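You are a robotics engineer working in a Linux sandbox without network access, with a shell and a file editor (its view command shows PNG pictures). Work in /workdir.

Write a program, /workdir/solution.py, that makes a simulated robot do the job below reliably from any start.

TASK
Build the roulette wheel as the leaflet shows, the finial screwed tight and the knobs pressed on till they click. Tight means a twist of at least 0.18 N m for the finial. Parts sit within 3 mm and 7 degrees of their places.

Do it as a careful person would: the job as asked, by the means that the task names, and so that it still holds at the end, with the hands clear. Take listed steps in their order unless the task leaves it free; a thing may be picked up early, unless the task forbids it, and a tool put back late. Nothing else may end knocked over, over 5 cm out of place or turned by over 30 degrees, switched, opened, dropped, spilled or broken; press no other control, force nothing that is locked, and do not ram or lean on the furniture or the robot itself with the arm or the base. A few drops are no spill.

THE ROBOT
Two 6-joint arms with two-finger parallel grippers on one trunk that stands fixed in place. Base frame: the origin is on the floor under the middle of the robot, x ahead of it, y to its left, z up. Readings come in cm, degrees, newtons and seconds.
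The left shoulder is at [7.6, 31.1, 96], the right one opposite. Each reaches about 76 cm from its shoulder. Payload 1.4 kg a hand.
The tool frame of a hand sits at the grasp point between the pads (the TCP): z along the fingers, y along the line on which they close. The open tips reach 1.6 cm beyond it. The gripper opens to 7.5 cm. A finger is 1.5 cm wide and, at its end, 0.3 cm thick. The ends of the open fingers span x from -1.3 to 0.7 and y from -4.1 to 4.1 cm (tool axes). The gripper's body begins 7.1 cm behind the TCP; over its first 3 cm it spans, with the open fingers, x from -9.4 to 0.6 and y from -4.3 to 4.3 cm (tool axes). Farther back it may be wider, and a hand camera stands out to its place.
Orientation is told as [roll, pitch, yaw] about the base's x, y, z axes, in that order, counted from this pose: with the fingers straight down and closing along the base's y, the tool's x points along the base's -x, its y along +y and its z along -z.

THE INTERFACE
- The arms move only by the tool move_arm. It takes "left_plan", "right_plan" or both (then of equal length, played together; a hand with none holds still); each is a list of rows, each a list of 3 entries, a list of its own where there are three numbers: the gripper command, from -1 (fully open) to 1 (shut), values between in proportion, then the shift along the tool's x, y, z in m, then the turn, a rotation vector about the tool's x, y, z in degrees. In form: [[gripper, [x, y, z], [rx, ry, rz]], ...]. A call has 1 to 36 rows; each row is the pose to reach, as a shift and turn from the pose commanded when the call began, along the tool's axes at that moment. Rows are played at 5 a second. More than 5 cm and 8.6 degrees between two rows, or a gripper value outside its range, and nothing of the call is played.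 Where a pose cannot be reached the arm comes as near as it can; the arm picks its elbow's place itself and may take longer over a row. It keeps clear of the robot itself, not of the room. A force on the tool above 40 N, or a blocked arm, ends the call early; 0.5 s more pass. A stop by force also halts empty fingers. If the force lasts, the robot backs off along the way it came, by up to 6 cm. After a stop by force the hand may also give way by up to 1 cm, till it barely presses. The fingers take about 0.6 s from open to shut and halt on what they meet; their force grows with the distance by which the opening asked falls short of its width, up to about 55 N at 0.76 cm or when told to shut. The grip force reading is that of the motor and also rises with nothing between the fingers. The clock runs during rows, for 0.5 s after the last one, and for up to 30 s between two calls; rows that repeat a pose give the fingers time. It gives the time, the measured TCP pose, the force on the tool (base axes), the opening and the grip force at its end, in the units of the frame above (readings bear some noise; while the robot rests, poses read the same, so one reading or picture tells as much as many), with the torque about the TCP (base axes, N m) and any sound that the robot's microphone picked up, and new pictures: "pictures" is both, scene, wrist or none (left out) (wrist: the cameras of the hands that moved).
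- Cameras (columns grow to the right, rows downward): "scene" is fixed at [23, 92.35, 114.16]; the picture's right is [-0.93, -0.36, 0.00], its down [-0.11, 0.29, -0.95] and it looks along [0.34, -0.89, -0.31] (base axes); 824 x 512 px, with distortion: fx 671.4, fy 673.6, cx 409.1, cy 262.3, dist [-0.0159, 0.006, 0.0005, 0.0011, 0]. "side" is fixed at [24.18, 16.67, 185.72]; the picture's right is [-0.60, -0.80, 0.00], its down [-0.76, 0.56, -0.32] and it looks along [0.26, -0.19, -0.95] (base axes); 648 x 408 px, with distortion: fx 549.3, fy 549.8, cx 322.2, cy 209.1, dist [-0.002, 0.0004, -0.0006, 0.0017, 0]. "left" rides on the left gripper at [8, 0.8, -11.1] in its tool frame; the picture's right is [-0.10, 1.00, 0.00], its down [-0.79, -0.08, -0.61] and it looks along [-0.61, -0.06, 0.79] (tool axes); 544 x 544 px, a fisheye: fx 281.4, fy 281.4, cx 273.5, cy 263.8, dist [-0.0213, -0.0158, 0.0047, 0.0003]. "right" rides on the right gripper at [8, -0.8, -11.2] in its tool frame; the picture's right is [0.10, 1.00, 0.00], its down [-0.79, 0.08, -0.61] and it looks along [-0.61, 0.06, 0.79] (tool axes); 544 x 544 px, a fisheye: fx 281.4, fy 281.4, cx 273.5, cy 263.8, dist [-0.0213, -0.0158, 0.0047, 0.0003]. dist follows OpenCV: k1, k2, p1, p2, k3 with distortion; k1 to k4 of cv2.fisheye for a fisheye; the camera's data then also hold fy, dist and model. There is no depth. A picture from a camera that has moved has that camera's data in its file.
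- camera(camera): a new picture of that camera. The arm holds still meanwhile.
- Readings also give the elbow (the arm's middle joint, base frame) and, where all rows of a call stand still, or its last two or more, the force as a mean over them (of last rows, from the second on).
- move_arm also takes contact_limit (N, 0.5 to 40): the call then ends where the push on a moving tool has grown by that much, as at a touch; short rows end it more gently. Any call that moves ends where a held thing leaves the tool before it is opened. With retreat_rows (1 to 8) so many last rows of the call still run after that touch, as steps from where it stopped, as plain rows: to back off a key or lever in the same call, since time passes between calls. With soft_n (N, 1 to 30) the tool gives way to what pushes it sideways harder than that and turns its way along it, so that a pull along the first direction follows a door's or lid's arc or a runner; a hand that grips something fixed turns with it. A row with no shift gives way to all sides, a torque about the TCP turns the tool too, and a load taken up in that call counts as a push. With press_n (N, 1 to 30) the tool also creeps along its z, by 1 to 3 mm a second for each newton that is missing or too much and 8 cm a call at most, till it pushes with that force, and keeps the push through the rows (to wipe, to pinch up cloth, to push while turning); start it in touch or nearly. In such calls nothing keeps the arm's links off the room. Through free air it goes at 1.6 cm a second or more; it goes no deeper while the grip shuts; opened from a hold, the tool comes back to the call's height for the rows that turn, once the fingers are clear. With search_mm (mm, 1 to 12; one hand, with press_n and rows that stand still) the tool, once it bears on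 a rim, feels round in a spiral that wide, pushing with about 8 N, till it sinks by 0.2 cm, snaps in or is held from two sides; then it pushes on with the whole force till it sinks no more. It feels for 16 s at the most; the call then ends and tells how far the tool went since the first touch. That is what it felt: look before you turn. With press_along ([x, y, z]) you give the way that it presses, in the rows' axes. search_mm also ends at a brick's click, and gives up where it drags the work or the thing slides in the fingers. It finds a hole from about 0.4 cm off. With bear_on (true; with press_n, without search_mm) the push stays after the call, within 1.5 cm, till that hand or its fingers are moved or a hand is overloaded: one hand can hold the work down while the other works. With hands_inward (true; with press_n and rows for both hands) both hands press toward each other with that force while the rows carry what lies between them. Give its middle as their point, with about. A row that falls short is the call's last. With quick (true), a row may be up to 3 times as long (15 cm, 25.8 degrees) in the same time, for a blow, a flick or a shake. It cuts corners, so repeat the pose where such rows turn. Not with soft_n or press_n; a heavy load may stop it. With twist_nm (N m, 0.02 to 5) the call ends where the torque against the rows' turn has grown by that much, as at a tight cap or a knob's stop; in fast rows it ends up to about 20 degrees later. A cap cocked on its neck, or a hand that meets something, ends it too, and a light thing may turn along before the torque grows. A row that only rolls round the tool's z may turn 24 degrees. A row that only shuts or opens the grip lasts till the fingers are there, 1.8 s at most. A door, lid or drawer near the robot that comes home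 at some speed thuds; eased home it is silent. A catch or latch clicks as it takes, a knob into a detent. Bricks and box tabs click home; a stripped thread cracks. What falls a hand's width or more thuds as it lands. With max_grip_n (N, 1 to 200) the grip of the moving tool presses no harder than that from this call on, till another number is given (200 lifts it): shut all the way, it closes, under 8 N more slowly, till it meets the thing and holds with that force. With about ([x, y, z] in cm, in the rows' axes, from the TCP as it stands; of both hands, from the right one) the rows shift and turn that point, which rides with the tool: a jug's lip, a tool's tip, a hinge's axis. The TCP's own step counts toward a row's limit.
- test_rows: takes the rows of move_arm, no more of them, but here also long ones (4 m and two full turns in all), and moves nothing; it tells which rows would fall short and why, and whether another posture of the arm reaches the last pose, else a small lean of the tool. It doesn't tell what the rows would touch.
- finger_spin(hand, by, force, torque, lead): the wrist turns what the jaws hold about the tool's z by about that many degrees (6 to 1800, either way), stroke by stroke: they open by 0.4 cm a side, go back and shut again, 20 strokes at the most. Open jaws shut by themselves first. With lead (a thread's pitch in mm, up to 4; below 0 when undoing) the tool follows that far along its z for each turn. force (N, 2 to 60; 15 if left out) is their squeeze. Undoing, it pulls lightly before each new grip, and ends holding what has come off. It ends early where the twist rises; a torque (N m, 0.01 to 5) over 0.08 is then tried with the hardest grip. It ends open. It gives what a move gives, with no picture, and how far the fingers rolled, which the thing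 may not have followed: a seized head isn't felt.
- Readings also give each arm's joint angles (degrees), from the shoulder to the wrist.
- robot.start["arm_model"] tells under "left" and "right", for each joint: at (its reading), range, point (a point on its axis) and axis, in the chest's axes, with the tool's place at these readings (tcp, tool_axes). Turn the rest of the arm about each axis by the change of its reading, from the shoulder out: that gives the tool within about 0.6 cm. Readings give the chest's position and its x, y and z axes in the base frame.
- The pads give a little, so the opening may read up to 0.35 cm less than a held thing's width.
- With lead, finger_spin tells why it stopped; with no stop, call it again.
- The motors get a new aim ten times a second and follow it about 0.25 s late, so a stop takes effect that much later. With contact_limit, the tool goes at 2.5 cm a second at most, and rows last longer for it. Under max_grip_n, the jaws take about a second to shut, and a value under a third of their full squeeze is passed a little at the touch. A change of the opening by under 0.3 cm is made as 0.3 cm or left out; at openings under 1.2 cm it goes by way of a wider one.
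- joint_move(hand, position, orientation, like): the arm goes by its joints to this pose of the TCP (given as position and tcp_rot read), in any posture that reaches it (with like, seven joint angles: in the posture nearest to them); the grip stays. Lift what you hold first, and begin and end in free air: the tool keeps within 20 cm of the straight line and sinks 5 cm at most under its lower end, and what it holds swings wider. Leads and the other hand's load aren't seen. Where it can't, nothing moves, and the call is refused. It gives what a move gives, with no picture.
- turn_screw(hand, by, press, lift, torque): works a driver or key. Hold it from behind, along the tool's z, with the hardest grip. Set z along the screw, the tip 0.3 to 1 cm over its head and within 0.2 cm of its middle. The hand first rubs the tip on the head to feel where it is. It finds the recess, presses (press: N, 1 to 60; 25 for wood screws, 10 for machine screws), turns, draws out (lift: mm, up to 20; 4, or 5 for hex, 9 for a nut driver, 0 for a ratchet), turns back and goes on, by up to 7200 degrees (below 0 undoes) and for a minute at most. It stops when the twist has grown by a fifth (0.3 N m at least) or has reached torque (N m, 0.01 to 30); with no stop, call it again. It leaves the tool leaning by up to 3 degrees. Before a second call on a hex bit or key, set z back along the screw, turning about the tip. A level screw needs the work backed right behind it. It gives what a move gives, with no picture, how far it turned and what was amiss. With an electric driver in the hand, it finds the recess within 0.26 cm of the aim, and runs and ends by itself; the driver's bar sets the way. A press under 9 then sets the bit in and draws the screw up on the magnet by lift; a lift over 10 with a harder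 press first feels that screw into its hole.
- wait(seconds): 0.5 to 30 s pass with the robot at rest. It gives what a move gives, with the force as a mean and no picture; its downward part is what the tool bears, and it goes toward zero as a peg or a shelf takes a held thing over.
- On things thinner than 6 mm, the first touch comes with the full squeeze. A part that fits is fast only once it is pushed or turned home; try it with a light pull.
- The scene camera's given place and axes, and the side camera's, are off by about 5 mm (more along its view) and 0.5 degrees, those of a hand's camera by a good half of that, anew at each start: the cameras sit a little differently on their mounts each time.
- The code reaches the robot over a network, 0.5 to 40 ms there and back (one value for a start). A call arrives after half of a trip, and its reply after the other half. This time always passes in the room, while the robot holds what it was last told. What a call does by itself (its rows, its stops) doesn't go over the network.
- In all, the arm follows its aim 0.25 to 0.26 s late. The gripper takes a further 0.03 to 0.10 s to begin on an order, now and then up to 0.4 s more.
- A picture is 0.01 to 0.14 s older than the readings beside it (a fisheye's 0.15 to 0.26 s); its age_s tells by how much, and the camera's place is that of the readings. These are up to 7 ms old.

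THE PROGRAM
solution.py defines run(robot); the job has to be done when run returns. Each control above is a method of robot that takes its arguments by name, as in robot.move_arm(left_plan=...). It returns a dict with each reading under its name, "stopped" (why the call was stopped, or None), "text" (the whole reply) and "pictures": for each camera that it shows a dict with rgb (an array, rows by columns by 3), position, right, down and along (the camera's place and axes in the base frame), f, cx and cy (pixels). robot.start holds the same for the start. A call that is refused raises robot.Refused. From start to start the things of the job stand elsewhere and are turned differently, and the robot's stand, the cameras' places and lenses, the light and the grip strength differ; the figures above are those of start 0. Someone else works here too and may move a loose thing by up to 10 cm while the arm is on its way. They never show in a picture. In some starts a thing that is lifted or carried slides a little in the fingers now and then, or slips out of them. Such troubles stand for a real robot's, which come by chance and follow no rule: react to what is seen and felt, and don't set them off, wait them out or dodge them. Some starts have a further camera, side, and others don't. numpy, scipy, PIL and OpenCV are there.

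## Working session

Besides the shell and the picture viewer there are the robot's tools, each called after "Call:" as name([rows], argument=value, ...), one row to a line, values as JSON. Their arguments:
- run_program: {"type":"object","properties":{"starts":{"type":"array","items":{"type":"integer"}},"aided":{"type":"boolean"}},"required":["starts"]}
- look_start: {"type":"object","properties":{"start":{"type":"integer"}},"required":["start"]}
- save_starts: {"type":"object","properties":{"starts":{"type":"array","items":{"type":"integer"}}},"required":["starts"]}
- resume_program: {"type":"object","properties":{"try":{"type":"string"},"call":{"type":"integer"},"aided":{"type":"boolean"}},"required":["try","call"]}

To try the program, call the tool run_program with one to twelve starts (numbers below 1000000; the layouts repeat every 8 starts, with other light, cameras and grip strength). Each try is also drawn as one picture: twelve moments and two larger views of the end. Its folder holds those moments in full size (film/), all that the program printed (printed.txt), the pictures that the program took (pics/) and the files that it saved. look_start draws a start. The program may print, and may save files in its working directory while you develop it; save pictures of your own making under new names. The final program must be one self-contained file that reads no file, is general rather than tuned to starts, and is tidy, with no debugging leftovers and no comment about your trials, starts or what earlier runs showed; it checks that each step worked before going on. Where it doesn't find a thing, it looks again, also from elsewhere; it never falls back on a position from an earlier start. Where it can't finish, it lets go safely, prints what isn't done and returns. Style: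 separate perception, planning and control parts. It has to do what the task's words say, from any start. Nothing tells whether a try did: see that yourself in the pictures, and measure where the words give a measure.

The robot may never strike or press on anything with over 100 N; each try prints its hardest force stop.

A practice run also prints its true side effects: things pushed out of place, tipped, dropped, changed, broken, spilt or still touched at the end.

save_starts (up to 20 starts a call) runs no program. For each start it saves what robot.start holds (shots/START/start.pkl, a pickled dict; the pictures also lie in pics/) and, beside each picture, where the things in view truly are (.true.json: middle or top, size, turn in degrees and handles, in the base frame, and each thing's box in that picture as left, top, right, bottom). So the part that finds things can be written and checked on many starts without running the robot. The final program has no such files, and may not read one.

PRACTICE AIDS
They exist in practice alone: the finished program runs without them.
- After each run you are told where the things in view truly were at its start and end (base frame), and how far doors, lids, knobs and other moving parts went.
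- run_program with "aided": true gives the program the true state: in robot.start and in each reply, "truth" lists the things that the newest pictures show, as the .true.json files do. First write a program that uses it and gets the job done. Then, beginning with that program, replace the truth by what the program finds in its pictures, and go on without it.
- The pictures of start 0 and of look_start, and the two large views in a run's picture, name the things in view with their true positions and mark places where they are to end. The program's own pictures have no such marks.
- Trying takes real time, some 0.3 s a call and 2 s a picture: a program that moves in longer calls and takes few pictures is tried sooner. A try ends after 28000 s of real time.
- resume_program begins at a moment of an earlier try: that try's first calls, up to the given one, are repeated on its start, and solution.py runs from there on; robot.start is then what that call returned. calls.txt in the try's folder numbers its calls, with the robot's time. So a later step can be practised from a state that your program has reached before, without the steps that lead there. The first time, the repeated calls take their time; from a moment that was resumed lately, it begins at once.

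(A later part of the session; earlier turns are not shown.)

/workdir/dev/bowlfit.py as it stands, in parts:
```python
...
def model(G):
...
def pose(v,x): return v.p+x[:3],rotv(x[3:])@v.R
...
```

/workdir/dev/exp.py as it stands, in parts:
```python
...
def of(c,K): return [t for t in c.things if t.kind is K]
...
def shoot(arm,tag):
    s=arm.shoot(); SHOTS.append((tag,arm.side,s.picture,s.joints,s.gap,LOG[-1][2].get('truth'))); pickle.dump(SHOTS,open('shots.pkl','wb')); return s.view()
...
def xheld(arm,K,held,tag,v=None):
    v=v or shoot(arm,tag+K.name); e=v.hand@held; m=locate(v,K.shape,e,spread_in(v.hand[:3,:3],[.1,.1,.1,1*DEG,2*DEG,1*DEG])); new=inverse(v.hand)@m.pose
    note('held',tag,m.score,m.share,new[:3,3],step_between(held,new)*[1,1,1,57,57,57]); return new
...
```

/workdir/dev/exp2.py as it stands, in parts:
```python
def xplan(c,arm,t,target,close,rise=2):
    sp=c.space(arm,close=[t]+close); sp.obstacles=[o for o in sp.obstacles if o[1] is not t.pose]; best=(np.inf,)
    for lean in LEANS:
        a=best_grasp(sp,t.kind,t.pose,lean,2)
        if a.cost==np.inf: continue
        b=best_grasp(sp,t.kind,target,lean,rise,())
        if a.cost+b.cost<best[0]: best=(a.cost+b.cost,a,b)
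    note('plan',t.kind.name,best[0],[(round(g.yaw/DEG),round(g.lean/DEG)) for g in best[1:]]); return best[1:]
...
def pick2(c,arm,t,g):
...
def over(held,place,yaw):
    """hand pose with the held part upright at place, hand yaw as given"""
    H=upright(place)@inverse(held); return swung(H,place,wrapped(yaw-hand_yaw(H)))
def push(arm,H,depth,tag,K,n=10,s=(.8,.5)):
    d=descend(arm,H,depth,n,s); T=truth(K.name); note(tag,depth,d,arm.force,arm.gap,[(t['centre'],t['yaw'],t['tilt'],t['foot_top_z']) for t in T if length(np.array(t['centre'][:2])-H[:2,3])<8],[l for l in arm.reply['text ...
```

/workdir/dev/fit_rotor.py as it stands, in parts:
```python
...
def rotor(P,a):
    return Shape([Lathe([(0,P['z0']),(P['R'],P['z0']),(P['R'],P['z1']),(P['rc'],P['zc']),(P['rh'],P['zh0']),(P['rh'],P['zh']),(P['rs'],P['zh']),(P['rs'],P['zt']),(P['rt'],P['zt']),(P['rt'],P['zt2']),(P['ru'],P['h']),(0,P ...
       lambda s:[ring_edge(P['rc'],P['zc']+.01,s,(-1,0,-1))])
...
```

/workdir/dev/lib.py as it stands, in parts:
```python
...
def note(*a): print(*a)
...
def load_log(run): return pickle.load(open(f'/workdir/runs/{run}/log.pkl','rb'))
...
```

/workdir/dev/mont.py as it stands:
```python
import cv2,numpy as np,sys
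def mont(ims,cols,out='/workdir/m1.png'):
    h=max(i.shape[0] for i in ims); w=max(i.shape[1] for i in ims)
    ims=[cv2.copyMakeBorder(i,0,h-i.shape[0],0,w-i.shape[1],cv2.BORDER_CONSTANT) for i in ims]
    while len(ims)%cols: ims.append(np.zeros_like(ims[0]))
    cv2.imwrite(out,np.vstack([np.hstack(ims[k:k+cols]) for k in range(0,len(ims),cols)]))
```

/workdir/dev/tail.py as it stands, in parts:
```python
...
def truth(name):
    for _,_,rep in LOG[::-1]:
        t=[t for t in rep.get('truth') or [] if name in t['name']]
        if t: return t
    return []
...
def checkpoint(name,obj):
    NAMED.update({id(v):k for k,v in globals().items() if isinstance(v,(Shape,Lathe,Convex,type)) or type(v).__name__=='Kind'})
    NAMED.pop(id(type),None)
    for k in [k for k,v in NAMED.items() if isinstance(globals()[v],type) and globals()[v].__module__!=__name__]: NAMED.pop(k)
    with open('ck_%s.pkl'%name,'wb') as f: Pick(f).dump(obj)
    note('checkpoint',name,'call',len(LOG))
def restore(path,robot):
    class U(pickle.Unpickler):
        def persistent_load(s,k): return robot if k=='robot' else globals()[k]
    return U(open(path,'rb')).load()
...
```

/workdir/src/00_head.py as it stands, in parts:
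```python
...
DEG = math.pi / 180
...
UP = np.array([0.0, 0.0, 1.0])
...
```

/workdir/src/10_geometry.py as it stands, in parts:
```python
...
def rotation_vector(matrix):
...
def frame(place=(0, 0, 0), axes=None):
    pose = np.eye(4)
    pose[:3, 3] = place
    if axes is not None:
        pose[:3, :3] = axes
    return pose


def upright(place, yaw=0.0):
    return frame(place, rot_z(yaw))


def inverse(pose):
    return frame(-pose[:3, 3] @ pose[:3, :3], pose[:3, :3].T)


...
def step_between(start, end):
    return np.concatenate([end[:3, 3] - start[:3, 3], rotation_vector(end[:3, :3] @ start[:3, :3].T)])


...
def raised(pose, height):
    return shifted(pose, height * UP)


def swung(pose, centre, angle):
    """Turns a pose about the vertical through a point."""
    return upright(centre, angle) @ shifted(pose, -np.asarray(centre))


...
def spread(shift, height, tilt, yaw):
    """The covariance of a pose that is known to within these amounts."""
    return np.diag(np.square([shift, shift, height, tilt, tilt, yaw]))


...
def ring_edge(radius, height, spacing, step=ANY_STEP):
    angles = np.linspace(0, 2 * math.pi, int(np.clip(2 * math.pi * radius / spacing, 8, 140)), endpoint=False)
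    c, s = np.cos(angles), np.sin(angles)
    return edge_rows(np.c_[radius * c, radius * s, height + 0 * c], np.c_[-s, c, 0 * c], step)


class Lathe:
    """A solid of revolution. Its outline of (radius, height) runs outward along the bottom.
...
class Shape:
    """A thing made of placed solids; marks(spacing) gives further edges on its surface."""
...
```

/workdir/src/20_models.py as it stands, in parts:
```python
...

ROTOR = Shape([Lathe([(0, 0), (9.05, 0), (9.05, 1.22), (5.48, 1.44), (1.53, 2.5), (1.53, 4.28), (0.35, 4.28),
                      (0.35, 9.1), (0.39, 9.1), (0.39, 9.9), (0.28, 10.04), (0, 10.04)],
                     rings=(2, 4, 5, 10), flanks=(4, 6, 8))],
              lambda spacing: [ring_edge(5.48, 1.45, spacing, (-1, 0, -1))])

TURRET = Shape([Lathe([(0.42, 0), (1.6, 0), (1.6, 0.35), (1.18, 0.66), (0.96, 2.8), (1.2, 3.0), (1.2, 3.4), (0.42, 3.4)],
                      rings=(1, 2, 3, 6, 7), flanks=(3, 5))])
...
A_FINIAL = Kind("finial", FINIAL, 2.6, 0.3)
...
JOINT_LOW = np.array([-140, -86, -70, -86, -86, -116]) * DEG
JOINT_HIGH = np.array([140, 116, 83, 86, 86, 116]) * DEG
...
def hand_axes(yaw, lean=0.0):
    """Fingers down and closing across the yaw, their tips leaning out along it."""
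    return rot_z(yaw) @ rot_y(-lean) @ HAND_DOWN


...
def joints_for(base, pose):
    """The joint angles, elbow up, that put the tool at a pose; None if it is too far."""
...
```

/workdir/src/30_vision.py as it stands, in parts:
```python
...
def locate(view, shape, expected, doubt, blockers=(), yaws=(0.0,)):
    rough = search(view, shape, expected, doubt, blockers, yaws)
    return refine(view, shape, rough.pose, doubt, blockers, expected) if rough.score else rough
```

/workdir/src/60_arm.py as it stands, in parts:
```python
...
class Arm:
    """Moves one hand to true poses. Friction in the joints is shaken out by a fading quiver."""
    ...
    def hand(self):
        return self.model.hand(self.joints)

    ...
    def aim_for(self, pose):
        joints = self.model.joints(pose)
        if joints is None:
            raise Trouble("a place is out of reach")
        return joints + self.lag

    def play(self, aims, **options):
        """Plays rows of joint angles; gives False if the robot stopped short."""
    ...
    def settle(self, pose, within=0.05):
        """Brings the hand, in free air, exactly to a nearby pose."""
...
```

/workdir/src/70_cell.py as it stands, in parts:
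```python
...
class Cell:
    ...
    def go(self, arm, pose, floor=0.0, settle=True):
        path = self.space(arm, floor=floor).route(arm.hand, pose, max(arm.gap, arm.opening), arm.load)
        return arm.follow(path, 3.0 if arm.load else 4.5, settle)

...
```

View /workdir/m1.png

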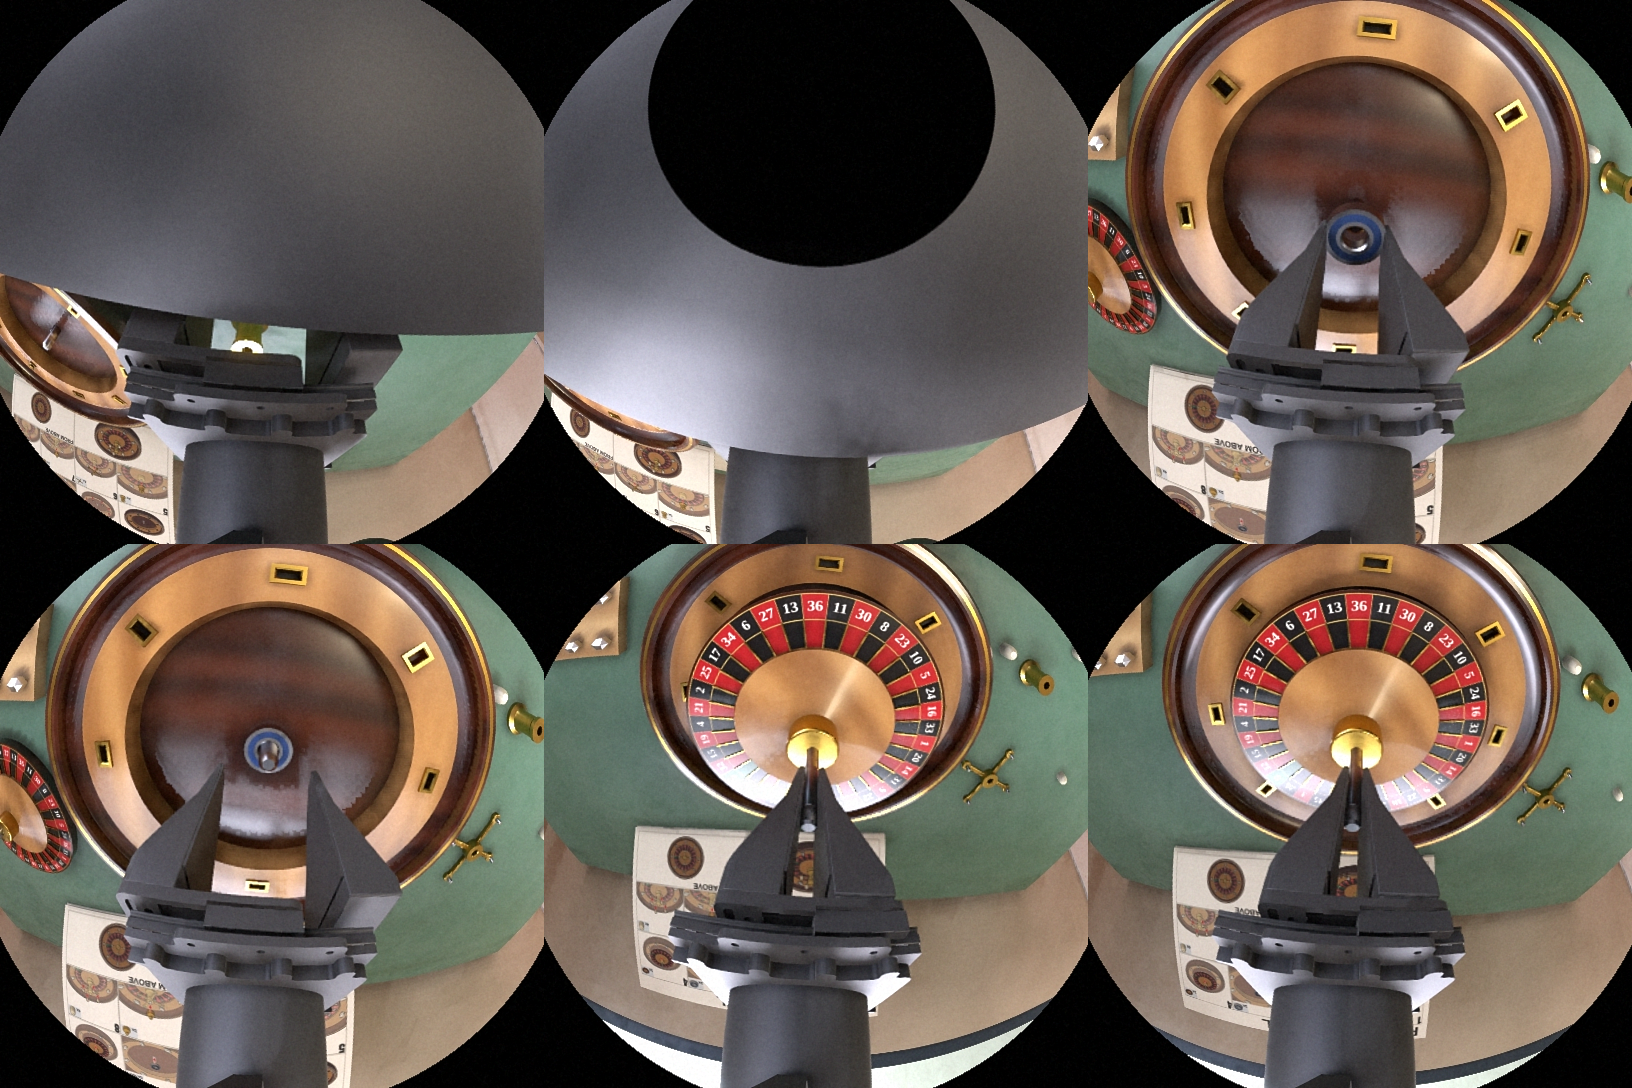

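Call:
resume_program(try="019_start18", call=125, aided=true)

```text
start 18: the program ran to its end; ended at 464 s after 76 calls; force stops 0; side effects: none; picture: runs/020_start18/film.png
truly, at the start (base frame, cm): roulette bowl middle [34.1, -30.6, 76.8], turned -91.0 degrees; ball bearing middle [17.6, -7.4, 74.5], turned -86.0 degrees; roulette rotor middle [42.3, -59.8, 79.0], turned -89.0 degrees; turret middle [28.1, -7.8, 75.7], turned -94.0 degrees; handle cross middle [43.6, -6.9, 74.7], turned -18.0 degrees; ball deflector middle [22.8, -51.2, 76.0], turned -100.0 degrees; ball deflector middle [22.0, -55.7, 76.0], turned -100.0 degrees; ball deflector middle [21.2, -60.3, 76.0], turned -100.0 degrees; ball deflector middle [20.4, -64.8, 76.0], turned -100.0 degrees; ball deflector middle [27.7, -52.1, 76.0], turned -100.0 degrees; ball deflector middle [26.9, -56.6, 76.0], turned -100.0 degrees; ball deflector middle [26.1, -61.1, 76.0], turned -100.0 degrees; ball deflector middle [25.3, -65.7, 76.0], turned -100.0 degrees; finial middle [18.2, 0.9, 75.7], turned -86.0 degrees; handle knob middle [26.8, -12.2, 74.9], turned -75.0 degrees; handle knob middle [40.9, 8.2, 74.9], turned -94.0 degrees
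truly, at the end (base frame, cm): roulette bowl middle [34.1, -30.6, 76.8], turned -91.0 degrees; ball bearing middle [34.2, -30.6, 75.5], turned -91.0 degrees; roulette rotor middle [34.2, -30.6, 81.0], turned -50.0 degrees; turret middle [34.3, -30.6, 82.1], turned -136.0 degrees; handle cross middle [34.3, -30.6, 84.5], turned -47.0 degrees; ball deflector middle [22.8, -51.2, 76.0], turned -100.0 degrees; ball deflector middle [22.0, -55.7, 76.0], turned -100.0 degrees; ball deflector middle [21.2, -60.3, 76.0], turned -100.0 degrees; ball deflector middle [20.4, -64.8, 76.0], turned -100.0 degrees; ball deflector middle [27.7, -52.1, 76.0], turned -100.0 degrees; ball deflector middle [26.9, -56.6, 76.0], turned -100.0 degrees; ball deflector middle [26.1, -61.1, 76.0], turned -100.0 degrees; ball deflector middle [25.3, -65.7, 76.0], turned -100.0 degrees; finial middle [18.2, 0.9, 75.7], turned -86.0 degrees; handle knob middle [26.8, -12.2, 74.9], turned -75.0 degrees; handle knob middle [40.9, 8.2, 74.9], turned -94.0 degrees
```

```bash
cd /workdir; tail -3 runs/019*/calls.txt; cat runs/020*/notes.txt
```

```text
123 295.3 s move_arm
124 298.2 s move_arm
125 298.3 s camera
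[0 66s] plan turret 0.00 [(43, 10), (-3, 10)]
[2 69s] see turret 0.93 1.00 [0.04 0.23 0.1  0.56 0.27 0.01] [0.02 0.03 0.06]
[4 70s] see turret 0.93 1.00 [0.05 0.02 0.04 0.45 0.1  0.  ] [0.02 0.02 0.04]
[8 73s] see at 0.90 1.00 [-0.02  0.    0.    0.48  0.11 -0.02] [0.01 0.01 0.02]
[9 73s] closed 2.06 53.60 [-1.62 -1.23  0.84]
[10 74s] held closed 0.94 0.69 [0.25 0.01 2.84] [ 0.    0.02 -0.03 -0.33 -0.59  0.05]
[13 78s] dlag [ 0.01 -0.22 -0.25  0.2   0.01  0.01]
[14 79s] held lifted 0.93 0.69 [0.25 0.01 2.84] [-0.   -0.    0.    0.    0.09 -0.  ]
[14 79s] force [-0.4  0.2 -1.4] ([28.1, -7.8, 77.7], -90.0, 0, [75.9, 79.4])
[16 82s] held hover 0.96 0.69 [0.27 0.   2.78] [ 0.03 -0.   -0.07  0.1  -0.28 -0.02]
[16 82s] rotor 0.94 0.91 [ 0.04 -0.04  0.05 -0.45 -0.55 -0.  ]
[20 86s] held hover 0.98 0.69 [ 0.28 -0.    2.76] [ 0.01 -0.   -0.02 -0.04 -0.07  0.01]
[20 86s] rotor 0.94 0.88 [ 0.05  0.04  0.01 -0.55 -0.52 -0.  ]
[23 90s] checkpoint turret_hover call 23
[24 92s] turret 1 [ 0.12 -0.03 -0.96] [ 0.5 -0.2 -1.2] 2.06 [([34.3, -30.6, 87.1], -136.0, 0, [85.4, 88.9])] []
[26 95s] turret 2.50 [ 0.08 -0.01 -2.39] [ 1.7 -0.2 -0.6] 2.06 [([34.2, -30.6, 85.7], -136.0, 0, [84.0, 87.4])] []
[28 98s] turret 5 [ 0.12  0.04 -4.9 ] [-0.8 -0.1 -0.7] 2.06 [([34.3, -30.7, 83.2], -136.0, 0, [81.5, 84.9])] []
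[30 101s] turret 7 [ 0.11 -0.02 -6.01] [-1.3 -0.7  7.6] 2.06 [([34.3, -30.6, 82.1], -136.0, 0, [80.4, 83.8])] []
[37 108s] ([34.3, -30.6, 82.1], -136.0, 0, [80.4, 83.8]) ([34.2, -30.6, 81.0], -50.0, 0, [76.0, 86.1])
[37 108s] checkpoint turret call 37
[37 109s] plan cross 0.00 [(25, 10), (-3, 10)]
[39 111s] see cross 0.82 0.85 [-0.05  0.07  0.32 -0.04 -0.02  0.35] [0.01 0.01 0.02]
[43 114s] see cross 0.83 0.76 [ 0.04 -0.03  0.01  0.06  0.05 -0.06] [0.01 0.01 0.02]
[47 117s] see at 0.89 0.72 [-0.07  0.08  0.02  0.01  0.09 -0.01] [0.01 0.01 0.01]
[48 117s] closed 2.15 53.90 [-2.16 -1.51  0.29]
[49 118s] held closed 0.91 0.59 [ 0.2  -0.    1.97] [ 0.13 -0.13 -0.03 -0.08  0.04  0.27]
[52 122s] dlag [ 0.04 -0.31 -0.05 -0.03 -0.02  0.04]
[53 122s] held lifted 0.91 0.59 [ 0.21 -0.    1.95] [ 0.01 -0.   -0.02  0.08 -0.07  0.04]
[53 122s] force [-4.6 -1.6 -0.8] ([43.4, -7.1, 76.7], -18.0, 0, [76.0, 77.5])
[55 126s] held hover 0.94 0.59 [0.23 0.   1.92] [ 0.02  0.01 -0.03 -0.18 -0.03  0.05]
[55 126s] rotor 0.85 0.92 [-0.02  0.03  0.01 -0.41 -0.47 -0.  ]
[59 131s] held hover 0.91 0.59 [0.23 0.01 1.92] [-0.    0.01  0.   -0.16 -0.03 -0.18]
[59 131s] rotor 0.86 0.78 [ 0.02 -0.01  0.03 -0.32 -0.82 -0.  ]
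[61 133s] checkpoint cross_hover call 61
[62 135s] cross 0.80 [ 0.01  0.02 -0.74] [ 2.6  0.  -1.1] 2.15 [([34.3, -30.6, 86.3], -47.0, 0, [85.5, 87.0])] []
[64 138s] cross 1.50 [-0.   -0.02 -1.38] [-0.6 -0.4 -0.9] 2.15 [([34.3, -30.6, 85.6], -46.0, 0, [84.9, 86.4])] []
[66 141s] cross 2.50 [-0.03  0.02 -2.34] [-1.4 -0.4 -0.3] 2.15 [([34.2, -30.6, 84.7], -47.0, 0, [83.9, 85.4])] []
[68 144s] cross 3.60 [ 0.02  0.02 -2.51] [-0.8  0.6  7. ] 2.15 [([34.3, -30.6, 84.5], -47.0, 1, [83.7, 85.3])] []
[76 154s] ([34.3, -30.6, 84.5], -47.0, 0, [83.8, 85.2]) ([34.2, -30.6, 81.0], -50.0, 0, [76.0, 86.1])
[76 154s] checkpoint cross call 76
```

```bash
cd /workdir; python - <<'E'
s=open('src/20_models.py').read()
a=s.index('ROTOR = Shape(['); b=s.index('TURRET = Shape')
s=s[:a]+'''ROTOR = Shape([Lathe([(0, 0), (9.05, 0), (9.05, 1.3), (5.48, 1.52), (1.53, 2.58), (1.53, 4.37), (0.35, 4.37),
                      (0.35, 9.15), (0.39, 9.15), (0.39, 9.97), (0.28, 10.1), (0, 10.1)],
                     rings=(2, 4, 5, 10), flanks=(4, 6, 8))],
              lambda spacing: [ring_edge(5.48, 1.53, spacing, (-1, 0, -1))])

'''+s[b:]
open('src/20_models.py','w').write(s)
E
cd dev; cat >> exp2.py <<'E'
def xrotor(c,v,bl):
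    r=c.rotor; m=locate(v,ROTOR,r.pose,spread(.3,.2,.4*DEG,1*DEG),bl); note('rotor',m.score,m.share,step_between(r.pose,m.pose)*[1,1,1,57,57,57]); r.pose=upright(m.pose[:3,3]); return m.pose
def state(tag,arm):
    o=[]
    for n in('finial','rotor','cross','turret','bowl'):
        t=truth(n)[0]; o.append('%s %s y%.0f t%.0f'%(n[:3],t['centre'],t['yaw'],t['tilt']))
    note(tag,' | '.join(o),'F',arm.force,'T',arm.reply[arm.side+'_ft_torque'],arm.gap,[l for l in arm.reply['text'].split('\n') if 'sound' in l or 'hear' in l])
def pinned(arm,q,depth):
    return arm.aim_for(raised(q,-depth))
E
cat exp.py exp2.py - <<'E' | ./build.sh
def main(robot):
    c=restore('../020_start18/ck_cross.pkl',robot); arm=c.arms[1]; K=A_FINIAL
    t=of(c,K)[0]; keep=c.things[-3:]; c.things=c.things[:-3]; a,b=xplan(c,arm,t,raised(c.rotor.pose,9),[c.bowl],2); c.things+=keep
    held=pick2(c,arm,t,a)
    H=over(held,c.rotor.pose[:3,3]+12*UP,b.yaw); c.go(arm,H); bl0=[(x.kind.shape,x.pose,.1) for x in keep[1:]]
    for h in(10.4,10.3):
        v=shoot(arm,'hover'); held=xheld(arm,K,held,'hover',v); B=xrotor(c,v,[(K.shape,v.hand@held,.05)]+bl0)
        H=over(held,B[:3,3]+h*UP,b.yaw); arm.settle(H)
    checkpoint(K.name+'_hover',(c,H,held))
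    for d in(.6,1.2): push(arm,H,d,K.name,K); shoot(arm,'in'); state('down',arm)
    ctr=c.rotor.pose[:3,3]
    for k in range(1,4):
        arm.play([arm.aim_for(raised(swung(H,ctr,-(20*(k-1)+5*j)*DEG),-1.2)) for j in(1,2,3,4,4,4)]); state('turn%d'%(20*k),arm)
    note(arm.reply['text'])
E
```

```text
(no output)
```

Call:
resume_program(try="020_start18", call=201, aided=true)

```text
start 18: the program ran to its end; ended at 484 s after 16 calls; force stops 0; side effects: none; picture: runs/021_start18/film.png
truly, at the start (base frame, cm): roulette bowl middle [34.1, -30.6, 76.8], turned -91.0 degrees; ball bearing middle [17.6, -7.4, 74.5], turned -86.0 degrees; roulette rotor middle [42.3, -59.8, 79.0], turned -89.0 degrees; turret middle [28.1, -7.8, 75.7], turned -94.0 degrees; handle cross middle [43.6, -6.9, 74.7], turned -18.0 degrees; ball deflector middle [22.8, -51.2, 76.0], turned -100.0 degrees; ball deflector middle [22.0, -55.7, 76.0], turned -100.0 degrees; ball deflector middle [21.2, -60.3, 76.0], turned -100.0 degrees; ball deflector middle [20.4, -64.8, 76.0], turned -100.0 degrees; ball deflector middle [27.7, -52.1, 76.0], turned -100.0 degrees; ball deflector middle [26.9, -56.6, 76.0], turned -100.0 degrees; ball deflector middle [26.1, -61.1, 76.0], turned -100.0 degrees; ball deflector middle [25.3, -65.7, 76.0], turned -100.0 degrees; finial middle [18.2, 0.9, 75.7], turned -86.0 degrees; handle knob middle [26.8, -12.2, 74.9], turned -75.0 degrees; handle knob middle [40.9, 8.2, 74.9], turned -94.0 degrees
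truly, at the end (base frame, cm): roulette bowl middle [34.1, -30.6, 76.8], turned -91.0 degrees; roulette rotor middle [34.2, -30.6, 81.0], turned -50.0 degrees; turret middle [34.3, -30.6, 82.1], turned -136.0 degrees; handle cross middle [34.3, -30.6, 84.5], turned -47.0 degrees; ball deflector middle [22.8, -51.2, 76.0], turned -100.0 degrees; ball deflector middle [22.0, -55.7, 76.0], turned -100.0 degrees; ball deflector middle [21.2, -60.3, 76.0], turned -100.0 degrees; ball deflector middle [20.4, -64.8, 76.0], turned -100.0 degrees; ball deflector middle [27.7, -52.1, 76.0], turned -100.0 degrees; ball deflector middle [26.9, -56.6, 76.0], turned -100.0 degrees; ball deflector middle [26.1, -61.1, 76.0], turned -100.0 degrees; ball deflector middle [25.3, -65.7, 76.0], turned -100.0 degrees; finial middle [18.2, 0.9, 75.7], turned -86.0 degrees; handle knob middle [26.8, -12.2, 74.9], turned -75.0 degrees; handle knob middle [40.9, 8.2, 74.9], turned -94.0 degrees; handle knob middle [22.5, -1.4, 74.9], turned -76.0 degrees
Traceback (most recent call last):
  File "solution.py", line 1288, in run
    try: main(r)
         ~~~~^^^
  File "solution.py", line 1399, in main
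    H=over(held,c.rotor.pose[:3,3]+12*UP,b.yaw); c.go(arm,H); bl0=[(x.kind.shape,x.pose,.1) for x in keep[1:]]
                                                 ~~~~^^^^^^^
  File "solution.py", line 1205, in go
    path = self.space(arm, floor=floor).route(arm.hand, pose, max(arm.gap, arm.opening), arm.load)
  File "solution.py", line 965, in route
    raise Trouble("a place is out of reach")
<run_path>.Trouble: a place is out of reach
```

```bash
cd /workdir; cat runs/021*/notes.txt
```

```text
[0 70s] plan finial 3.71 [(37, -20), (-3, -20)]
[2 72s] see finial 0.89 1.00 [-0.28  0.16  0.47  0.32  0.24  0.01] [0.01 0.02 0.1 ]
[6 74s] see finial 0.88 1.00 [ 0.03 -0.   -0.01  0.21  0.09 -0.01] [0.01 0.01 0.08]
[10 75s] see at 0.89 1.00 [-0.01  0.   -0.02  0.17 -0.1   0.06] [0.01 0.01 0.07]
[11 76s] closed 0.00 37.70 [-2.11 -4.09  0.8 ]
[12 76s] held closed 0.92 0.81 [-1.47  0.64  6.53] [ 0.02 -0.   -0.06 -0.29 -1.03 -0.1 ]
[15 78s] dlag [-0.24 -3.06  4.53 -2.18 -0.38 -0.23]
[16 79s] held lifted 0.70 0.84 [-1.31  0.55  6.66] [ 0.16 -0.1   0.13 -1.68 -3.22 -0.69]
[16 79s] force [-0.5 -2.  -0.4] ([18.2, 0.9, 75.7], -86.0, 0, [74.0, 77.4])
[16 79s] Traceback (most recent call last):
  File "solution.py", line 1288, in run
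    try: main(r)
         ~~~~^^^
  File "solution.py", line 1399, in main
    H=over(held,c.rotor.pose[:3,3]+12*UP,b.yaw); c.go(arm,H); bl0=[(x.kind.shape,x.pose,.1) for x in keep[1:]]
                                                 ~~~~^^^^^^^
  File "solution.py", line 1205, in go
    path = self.space(arm, floor=floor).route(arm.hand, pose, max(arm.gap, arm.opening), arm.load)
  File "solution.py", line 965, in route
    raise Trouble("a place is out of reach")
<run_path>.Trouble: a place is out of reach
```

```bash
cd /workdir/dev; python - <<'E'
from lib import *
st,log=load_log('021_start18')
for n,kw,r in log:
    if n=='move_arm': print(len(kw['right_plan']),r['right_position'],r['right_tcp_rot'],r['right_joint angles'],[l for l in r['text'].split('\n') if not any(l.startswith(x) for x in('left','right_','time','chest','truth','right joints'))][:3])
E
```

```text
21 [18.97, 0.91, 81.62] [2.3, 21.4, 39.8] [60.1, 49.7, 0.0, 78.9, 70.8, 80.6, 19.1] ["right hand out of reach, approached as far as the arm can: row 12 (row 12: the arm would meet the robot's body; short by 0.9 cm and 1.0 degrees)"]
13 [18.99, 0.91, 81.62] [2.3, 21.4, 39.8] [60.1, 49.8, 0.0, 78.9, 70.8, 80.6, 19.1] ["right hand out of reach, approached as far as the arm can: row 1 (row 1: the arm would meet the robot's body; short by 0.6 cm and 0.0 degrees)"]
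13 [18.99, 0.91, 81.62] [2.3, 21.4, 39.8] [60.1, 49.8, 0.0, 78.9, 70.8, 80.6, 19.1] ["right hand out of reach, approached as far as the arm can: row 1 (row 1: the arm would meet the robot's body; short by 0.6 cm and 0.0 degrees)"]
13 [18.99, 0.91, 81.61] [2.3, 21.4, 39.8] [60.1, 49.8, 0.0, 78.9, 70.8, 80.6, 19.1] ["right hand out of reach, approached as far as the arm can: row 1 (row 1: the arm would meet the robot's body; short by 0.6 cm and 0.0 degrees)"]
15 [18.95, 0.89, 81.54] [2.2, 21.5, 39.8] [60.1, 49.9, 0.0, 78.9, 70.8, 80.6, 19.1] ["right hand out of reach, approached as far as the arm can: row 1 (row 1: the arm would meet the robot's body; short by 0.5 cm and 0.0 degrees)"]
15 [18.95, 0.89, 81.54] [2.2, 21.5, 39.8] [60.1, 49.9, 0.0, 78.8, 70.8, 80.6, 19.1] ["right hand out of reach, approached as far as the arm can: row 1 (row 1: the arm would meet the robot's body; short by 0.6 cm and 0.0 degrees)"]
15 [18.95, 0.9, 81.54] [2.2, 21.5, 39.8] [60.1, 49.9, 0.0, 78.8, 70.8, 80.6, 19.1] ["right hand out of reach, approached as far as the arm can: row 1 (row 1: the arm would meet the robot's body; short by 0.5 cm and 0.0 degrees)"]
2 [18.94, 0.86, 81.44] [2.2, 21.7, 39.8] [60.1, 50.1, 0.0, 78.8, 70.8, 80.6, 19.1] []
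13 [19.12, 1.72, 83.0] [2.3, 21.9, 39.8] [60.4, 50.6, 0.0, 74.1, 75.2, 80.3, 19.3] []
12 [18.9, 0.85, 83.51] [2.0, 22.5, 39.7] [60.1, 48.9, 0.0, 76.4, 75.3, 80.4, 19.1] []
12 [19.03, 0.95, 83.58] [2.3, 21.5, 39.8] [60.1, 48.1, 0.0, 77.0, 74.4, 80.5, 19.0] []
```

```bash
cd /workdir; ls runs/021_start18/film; cat dev/plate.py dev/plate2.py | head -50; python - <<'E'
import cv2,glob,numpy as np
f=sorted(glob.glob('runs/021_start18/film/*')); 
ims=[cv2.imread(x) for x in f[-2:]]+[cv2.imread('shots/2/pics/000_scene.png')]
import sys; sys.path.insert(0,'dev'); from mont import mont
mont(ims,2)
E
```

```text
00_298s.png
01_316s.png
02_335s.png
03_335s.png
04_354s.png
05_375s.png
06_396s.png
07_418s.png
08_441s.png
09_441s.png
10_464s.png
11_484s.png
from camlib import *; import pickle; from mont import mont
from base1 import *
ims=[]
def box(lo,hi): 
    c=np.array([[x,y,z] for x in(lo[0],hi[0]) for y in(lo[1],hi[1]) for z in(lo[2],hi[2])]); 
    return np.vstack([np.linspace(c[i],c[j],40) for i in range(8) for j in range(i) if (c[i]!=c[j]).sum()==1])
for st in (14,7):
    s=pickle.load(open(f'../shots/{st}/start.pkl','rb')); c=Cam(s['pictures']['scene'])
    if st==14: print(c.onz([[32,256],[115,294],[463,176]],89.9), c.onz([[32,256],[115,294],[463,176]],89))
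    else: print(c.onz([[180,250],[365,253],[396,88]],89.9),c.onz([[180,250],[365,253]],89))
s14=Cam(pickle.load(open(f'../shots/14/start.pkl','rb'))['pictures']['scene']); s7=Cam(pickle.load(open(f'../shots/7/start.pkl','rb'))['pictures']['scene'])
print(tri([s14,s7],[[115,294],[365,253]]),tri([s14,s7],[[122,335],[362,297]]),tri([s14,s7],[[32,256],[180,250]]))
# hand outline: project tool-frame grid onto side views
for st,side,cam in ((0,'left','scene'),(4,'right','scene'),(15,'left','scene'),(13,'left','scene')):
    s=pickle.load(open(f'../shots/{st}/start.pkl','rb')); c=Cam(s['pictures'][cam]); p=np.array(s[side+'_position']); R=rpy2R(s[side+'_tcp_rot'])
    d=p-c.p; d[2]=0; d/=np.linalg.norm(d); u=np.array([d[1],-d[0],0]); sc=16
    Z,X=np.meshgrid(np.arange(32,-4,-1/sc),np.arange(-14,14,1/sc),indexing='ij')
    uv=c.proj(p+X[...,None]*u+Z[...,None]*[0,0,1]).reshape(*Z.shape,2).astype(np.float32)
    im=cv2.remap((255*(s['pictures'][cam]['rgb'][:,:,::-1]/255.)**.6).astype(np.uint8),uv[...,0],uv[...,1],cv2.INTER_CUBIC)
    for z in range(-4,32,4):
        cv2.putText(im,str(z),(0,(32-z)*sc),0,.4,(0,0,255))
        for x in range(-12,13,4): cv2.drawMarker(im,((x+14)*sc,(32-z)*sc),(0,0,255) if x else (0,255,255),0,5)
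    print(u); ims.append(im)
mont(ims,4)
from cal18 import *
V=[view18(e) for e in pics('plate','008_start18')]+[view18(e) for e in pics('small')][2:]
ims=[]
for v in [V[k] for k in (0,2,3,4,5,7)]:
    y=np.linspace(-42,42,160); im=None
    for x,z,col in((16,79,(0,0,255)),(16,85,(0,255,255))):
        im=draw(v,v.proj(np.c_[0*y+x,y,0*y+z]),1,col,im)
    ims.append(im[:400]); print(v.p)
mont(ims,3)
```

View /workdir/m1.png

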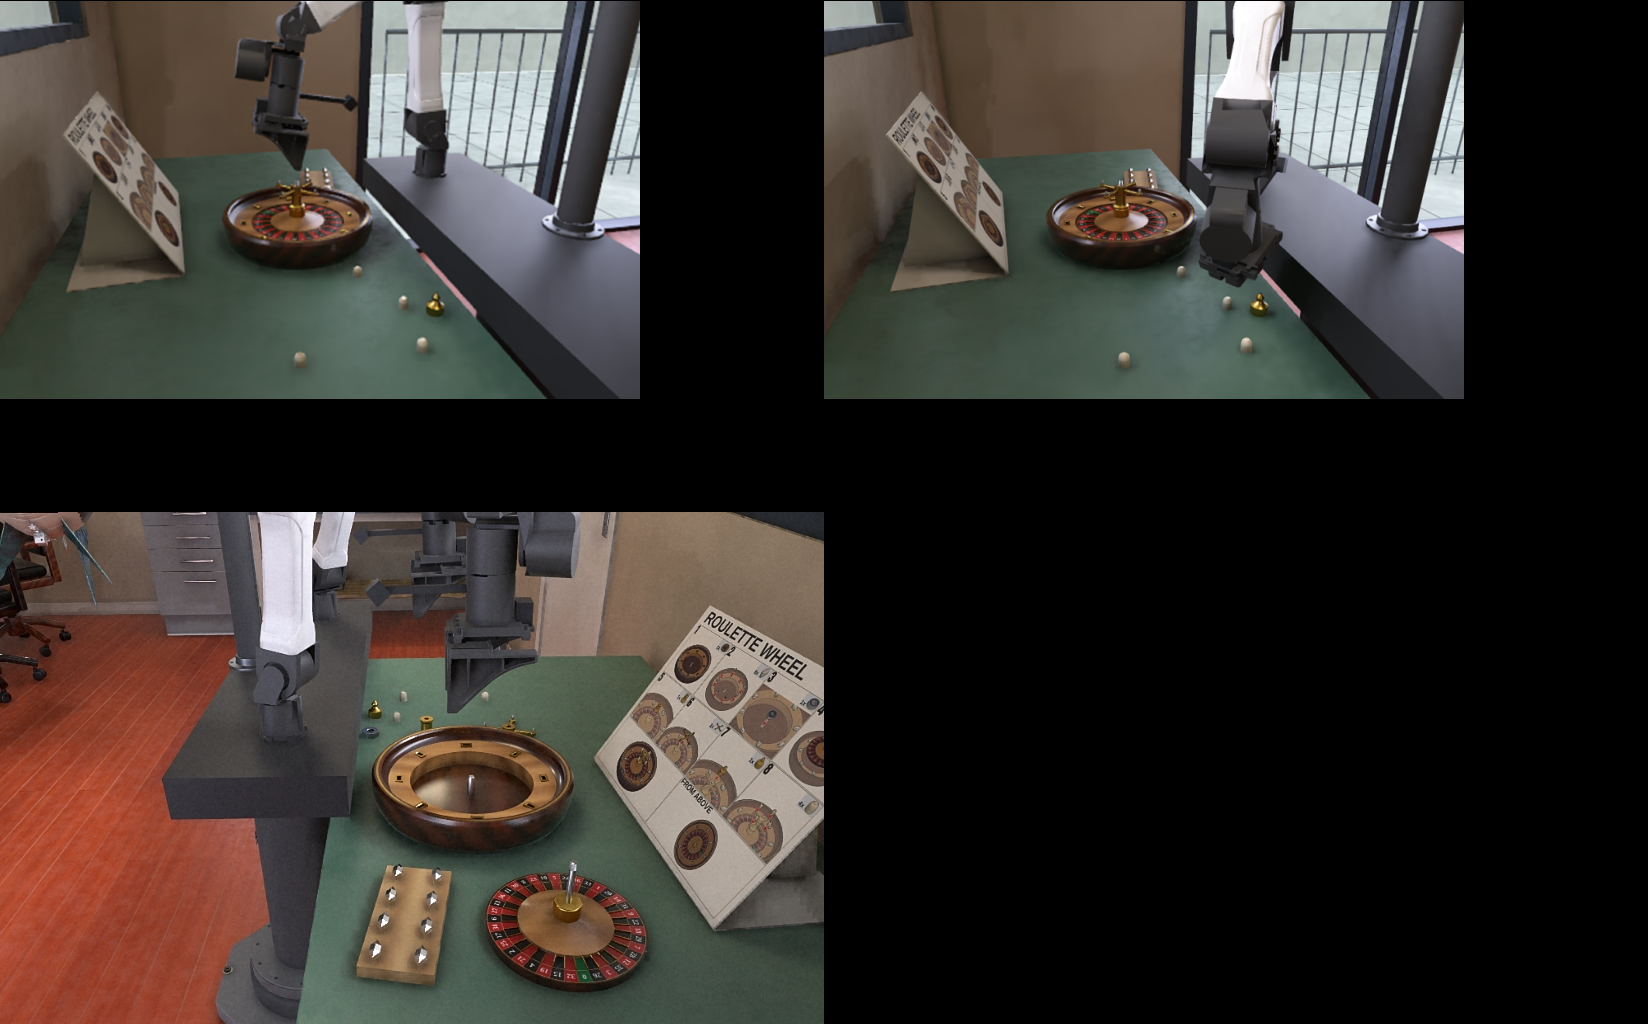

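```bash
cd /workdir/dev; cat exp.py exp2.py - <<'E' | ./build.sh
def main(robot):
    arm=Arm(robot,'right'); rng=np.random.default_rng(0); R=[]
    import re
    for k in range(170):
        yaw=rng.uniform(-100,130)*DEG; lean=rng.uniform(-35,25)*DEG; z=rng.choice([76,76.5,78,81,84]); y=rng.uniform(-15,5); g=rng.choice([-1,1.])
        xs=np.linspace(29,13,33); Ps=[frame((x,y,z),hand_axes(yaw,lean)) for x in xs]
        ok=[(j is not None and (j>JOINT_LOW+.03).all() and (j<JOINT_HIGH-.03).all()) for j in [joints_for(arm.model.base,P) for P in Ps]]
        if not all(ok[:26]): continue
        Ps=[frame((32,-15,92),hand_axes(yaw/2,0)),raised(Ps[0],6)]+Ps
        rows=[[g,(s[:3,3]/100).tolist(),(rotation_vector(s[:3,:3])/DEG).tolist()] for s in [inverse(arm.aim)@P for P in Ps]]
        try: r=robot.test_rows(right_plan=rows)
        except robot.Refused as e: continue
        R.append((yaw,lean,z,y,g,r['text']))
        if k<6: note(r['text'][:400])
    pickle.dump(R,open('probe.pkl','wb'))
E
```

```text
(no output)
```

Call:
run_program(starts=[18])

```text
start 18: the program ran to its end; ended at 5 s after 125 calls; force stops 0; side effects: none; picture: runs/022_start18/film.png
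truly, at the start (base frame, cm): roulette bowl middle [34.1, -30.6, 76.8], turned -91.0 degrees; ball bearing middle [17.6, -7.4, 74.5], turned -86.0 degrees; roulette rotor middle [42.3, -59.8, 79.0], turned -89.0 degrees; turret middle [28.1, -7.8, 75.7], turned -94.0 degrees; handle cross middle [43.6, -6.9, 74.7], turned -18.0 degrees; ball deflector middle [22.8, -51.2, 76.0], turned -100.0 degrees; ball deflector middle [22.0, -55.7, 76.0], turned -100.0 degrees; ball deflector middle [21.2, -60.3, 76.0], turned -100.0 degrees; ball deflector middle [20.4, -64.8, 76.0], turned -100.0 degrees; ball deflector middle [27.7, -52.1, 76.0], turned -100.0 degrees; ball deflector middle [26.9, -56.6, 76.0], turned -100.0 degrees; ball deflector middle [26.1, -61.1, 76.0], turned -100.0 degrees; ball deflector middle [25.3, -65.7, 76.0], turned -100.0 degrees; finial middle [18.2, 0.9, 75.7], turned -86.0 degrees; handle knob middle [26.8, -12.2, 74.9], turned -75.0 degrees; handle knob middle [40.9, 8.2, 74.9], turned -94.0 degrees
truly, at the end (base frame, cm): roulette bowl middle [34.1, -30.6, 76.8], turned -91.0 degrees; ball bearing middle [17.6, -7.4, 74.5], turned -86.0 degrees; roulette rotor middle [42.3, -59.8, 79.0], turned -89.0 degrees; turret middle [28.1, -7.8, 75.7], turned -94.0 degrees; handle cross middle [43.6, -6.9, 74.7], turned -18.0 degrees; ball deflector middle [22.8, -51.2, 76.0], turned -100.0 degrees; ball deflector middle [22.0, -55.7, 76.0], turned -100.0 degrees; ball deflector middle [21.2, -60.3, 76.0], turned -100.0 degrees; ball deflector middle [20.4, -64.8, 76.0], turned -100.0 degrees; ball deflector middle [27.7, -52.1, 76.0], turned -100.0 degrees; ball deflector middle [26.9, -56.6, 76.0], turned -100.0 degrees; ball deflector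 middle [26.1, -61.1, 76.0], turned -100.0 degrees; ball deflector middle [25.3, -65.7, 76.0], turned -100.0 degrees; finial middle [18.2, 0.9, 75.7], turned -86.0 degrees; handle knob middle [26.8, -12.2, 74.9], turned -75.0 degrees; handle knob middle [40.9, 8.2, 74.9], turned -94.0 degrees
```

```bash
cd /workdir; cat runs/022*/notes.txt
```

```text
[1 0s] right hand would fall short: row 1, 2, 3, 4, 5, 6, 7, 8, 9, 10, 11, 12, 13, 14, 15, 16, 17, 18, 19, 20, 21, 22, 23, 24, 25, 26, 27, 28, 29, 30, 31, 32, 33, 34, 35 (row 1: the arm would meet the other arm; short by 0.5 cm and 1.0 degrees; no clear posture reaches the last pose from here)
[2 1s] right hand would fall short: row 1, 2, 3, 4, 5, 6, 7, 8, 9, 10, 11, 12, 13, 14, 15, 16, 17, 18, 19, 20, 21, 22, 23, 24, 25, 26, 27, 28, 29, 30, 31, 32, 33, 34, 35 (row 1: the arm would meet the other arm; short by 1.4 cm and 3.0 degrees; no clear posture reaches the last pose from here)
[3 1s] right hand would fall short: row 3, 4, 5, 6, 7, 8, 9, 10, 11, 12, 13, 14, 15, 16, 17, 18, 19, 20, 21, 22, 23, 24, 25, 26, 27, 28, 29, 30, 31, 32, 33, 34, 35 (row 3: the arm would meet the robot's body; short by 1.6 cm and 0.0 degrees; no clear posture reaches the last pose from here)
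[4 2s] right hand would fall short: row 1, 2, 3, 4, 5, 6, 7, 8, 9, 10, 11, 12, 13, 14, 15, 16, 17, 18, 19, 20, 21, 22, 23, 24, 25, 26, 27, 28, 29, 30, 31, 32, 33, 34, 35 (row 1: the arm would meet the other arm; short by 1.6 cm and 4.0 degrees; no clear posture reaches the last pose from here)
[5 2s] right hand would fall short: row 1, 2, 3, 4, 5, 6, 7, 8, 9, 10, 11, 12, 13, 14, 15, 16, 17, 18, 19, 20, 21, 22, 23, 24, 25, 26, 27, 28, 29, 30, 31, 32, 33, 34, 35 (row 1: the arm would meet the other arm; short by 1.6 cm and 4.0 degrees; no clear posture reaches the last pose from here)
```

```bash
cd /workdir; sed -i "s/    arm=Arm(robot,'right'); rng=/    c,_=begin(robot); arm=c.arms[1]; rng=/; s/Ps=\[frame((32,-15,92),hand_axes(yaw\/2,0)),raised(Ps\[0\],6)\]+Ps/Ps=[frame((34,-15,92),hand_axes(yaw\/2,0)),shifted(Ps[0],(4,0,4))]+Ps/; s/range(170)/range(260)/" solution.py
```

```text
(no output)
```

Call:
resume_program(try="012_start18", call=48, aided=true)

```text
start 18: the program ran to its end; ended at 135 s after 197 calls; force stops 0; side effects: none; picture: runs/023_start18/film.png
truly, at the start (base frame, cm): roulette bowl middle [34.1, -30.6, 76.8], turned -91.0 degrees; ball bearing middle [17.6, -7.4, 74.5], turned -86.0 degrees; roulette rotor middle [42.3, -59.8, 79.0], turned -89.0 degrees; turret middle [28.1, -7.8, 75.7], turned -94.0 degrees; handle cross middle [43.6, -6.9, 74.7], turned -18.0 degrees; ball deflector middle [22.8, -51.2, 76.0], turned -100.0 degrees; ball deflector middle [22.0, -55.7, 76.0], turned -100.0 degrees; ball deflector middle [21.2, -60.3, 76.0], turned -100.0 degrees; ball deflector middle [20.4, -64.8, 76.0], turned -100.0 degrees; ball deflector middle [27.7, -52.1, 76.0], turned -100.0 degrees; ball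 deflector middle [26.9, -56.6, 76.0], turned -100.0 degrees; ball deflector middle [26.1, -61.1, 76.0], turned -100.0 degrees; ball deflector middle [25.3, -65.7, 76.0], turned -100.0 degrees; finial middle [18.2, 0.9, 75.7], turned -86.0 degrees; handle knob middle [26.8, -12.2, 74.9], turned -75.0 degrees; handle knob middle [40.9, 8.2, 74.9], turned -94.0 degrees
truly, at the end (base frame, cm): roulette bowl middle [34.1, -30.6, 76.8], turned -91.0 degrees; ball bearing middle [17.6, -7.4, 74.5], turned -86.0 degrees; roulette rotor middle [42.3, -59.8, 79.0], turned -89.0 degrees; turret middle [28.1, -7.8, 75.7], turned -94.0 degrees; handle cross middle [43.6, -6.9, 74.7], turned -18.0 degrees; ball deflector middle [22.8, -51.2, 76.0], turned -100.0 degrees; ball deflector middle [22.0, -55.7, 76.0], turned -100.0 degrees; ball deflector middle [21.2, -60.3, 76.0], turned -100.0 degrees; ball deflector middle [20.4, -64.8, 76.0], turned -100.0 degrees; ball deflector middle [27.7, -52.1, 76.0], turned -100.0 degrees; ball deflector middle [26.9, -56.6, 76.0], turned -100.0 degrees; ball deflector middle [26.1, -61.1, 76.0], turned -100.0 degrees; ball deflector middle [25.3, -65.7, 76.0], turned -100.0 degrees; finial middle [18.2, 0.9, 75.7], turned -86.0 degrees; handle knob middle [26.8, -12.2, 74.9], turned -75.0 degrees; handle knob middle [40.9, 8.2, 74.9], turned -94.0 degrees
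```

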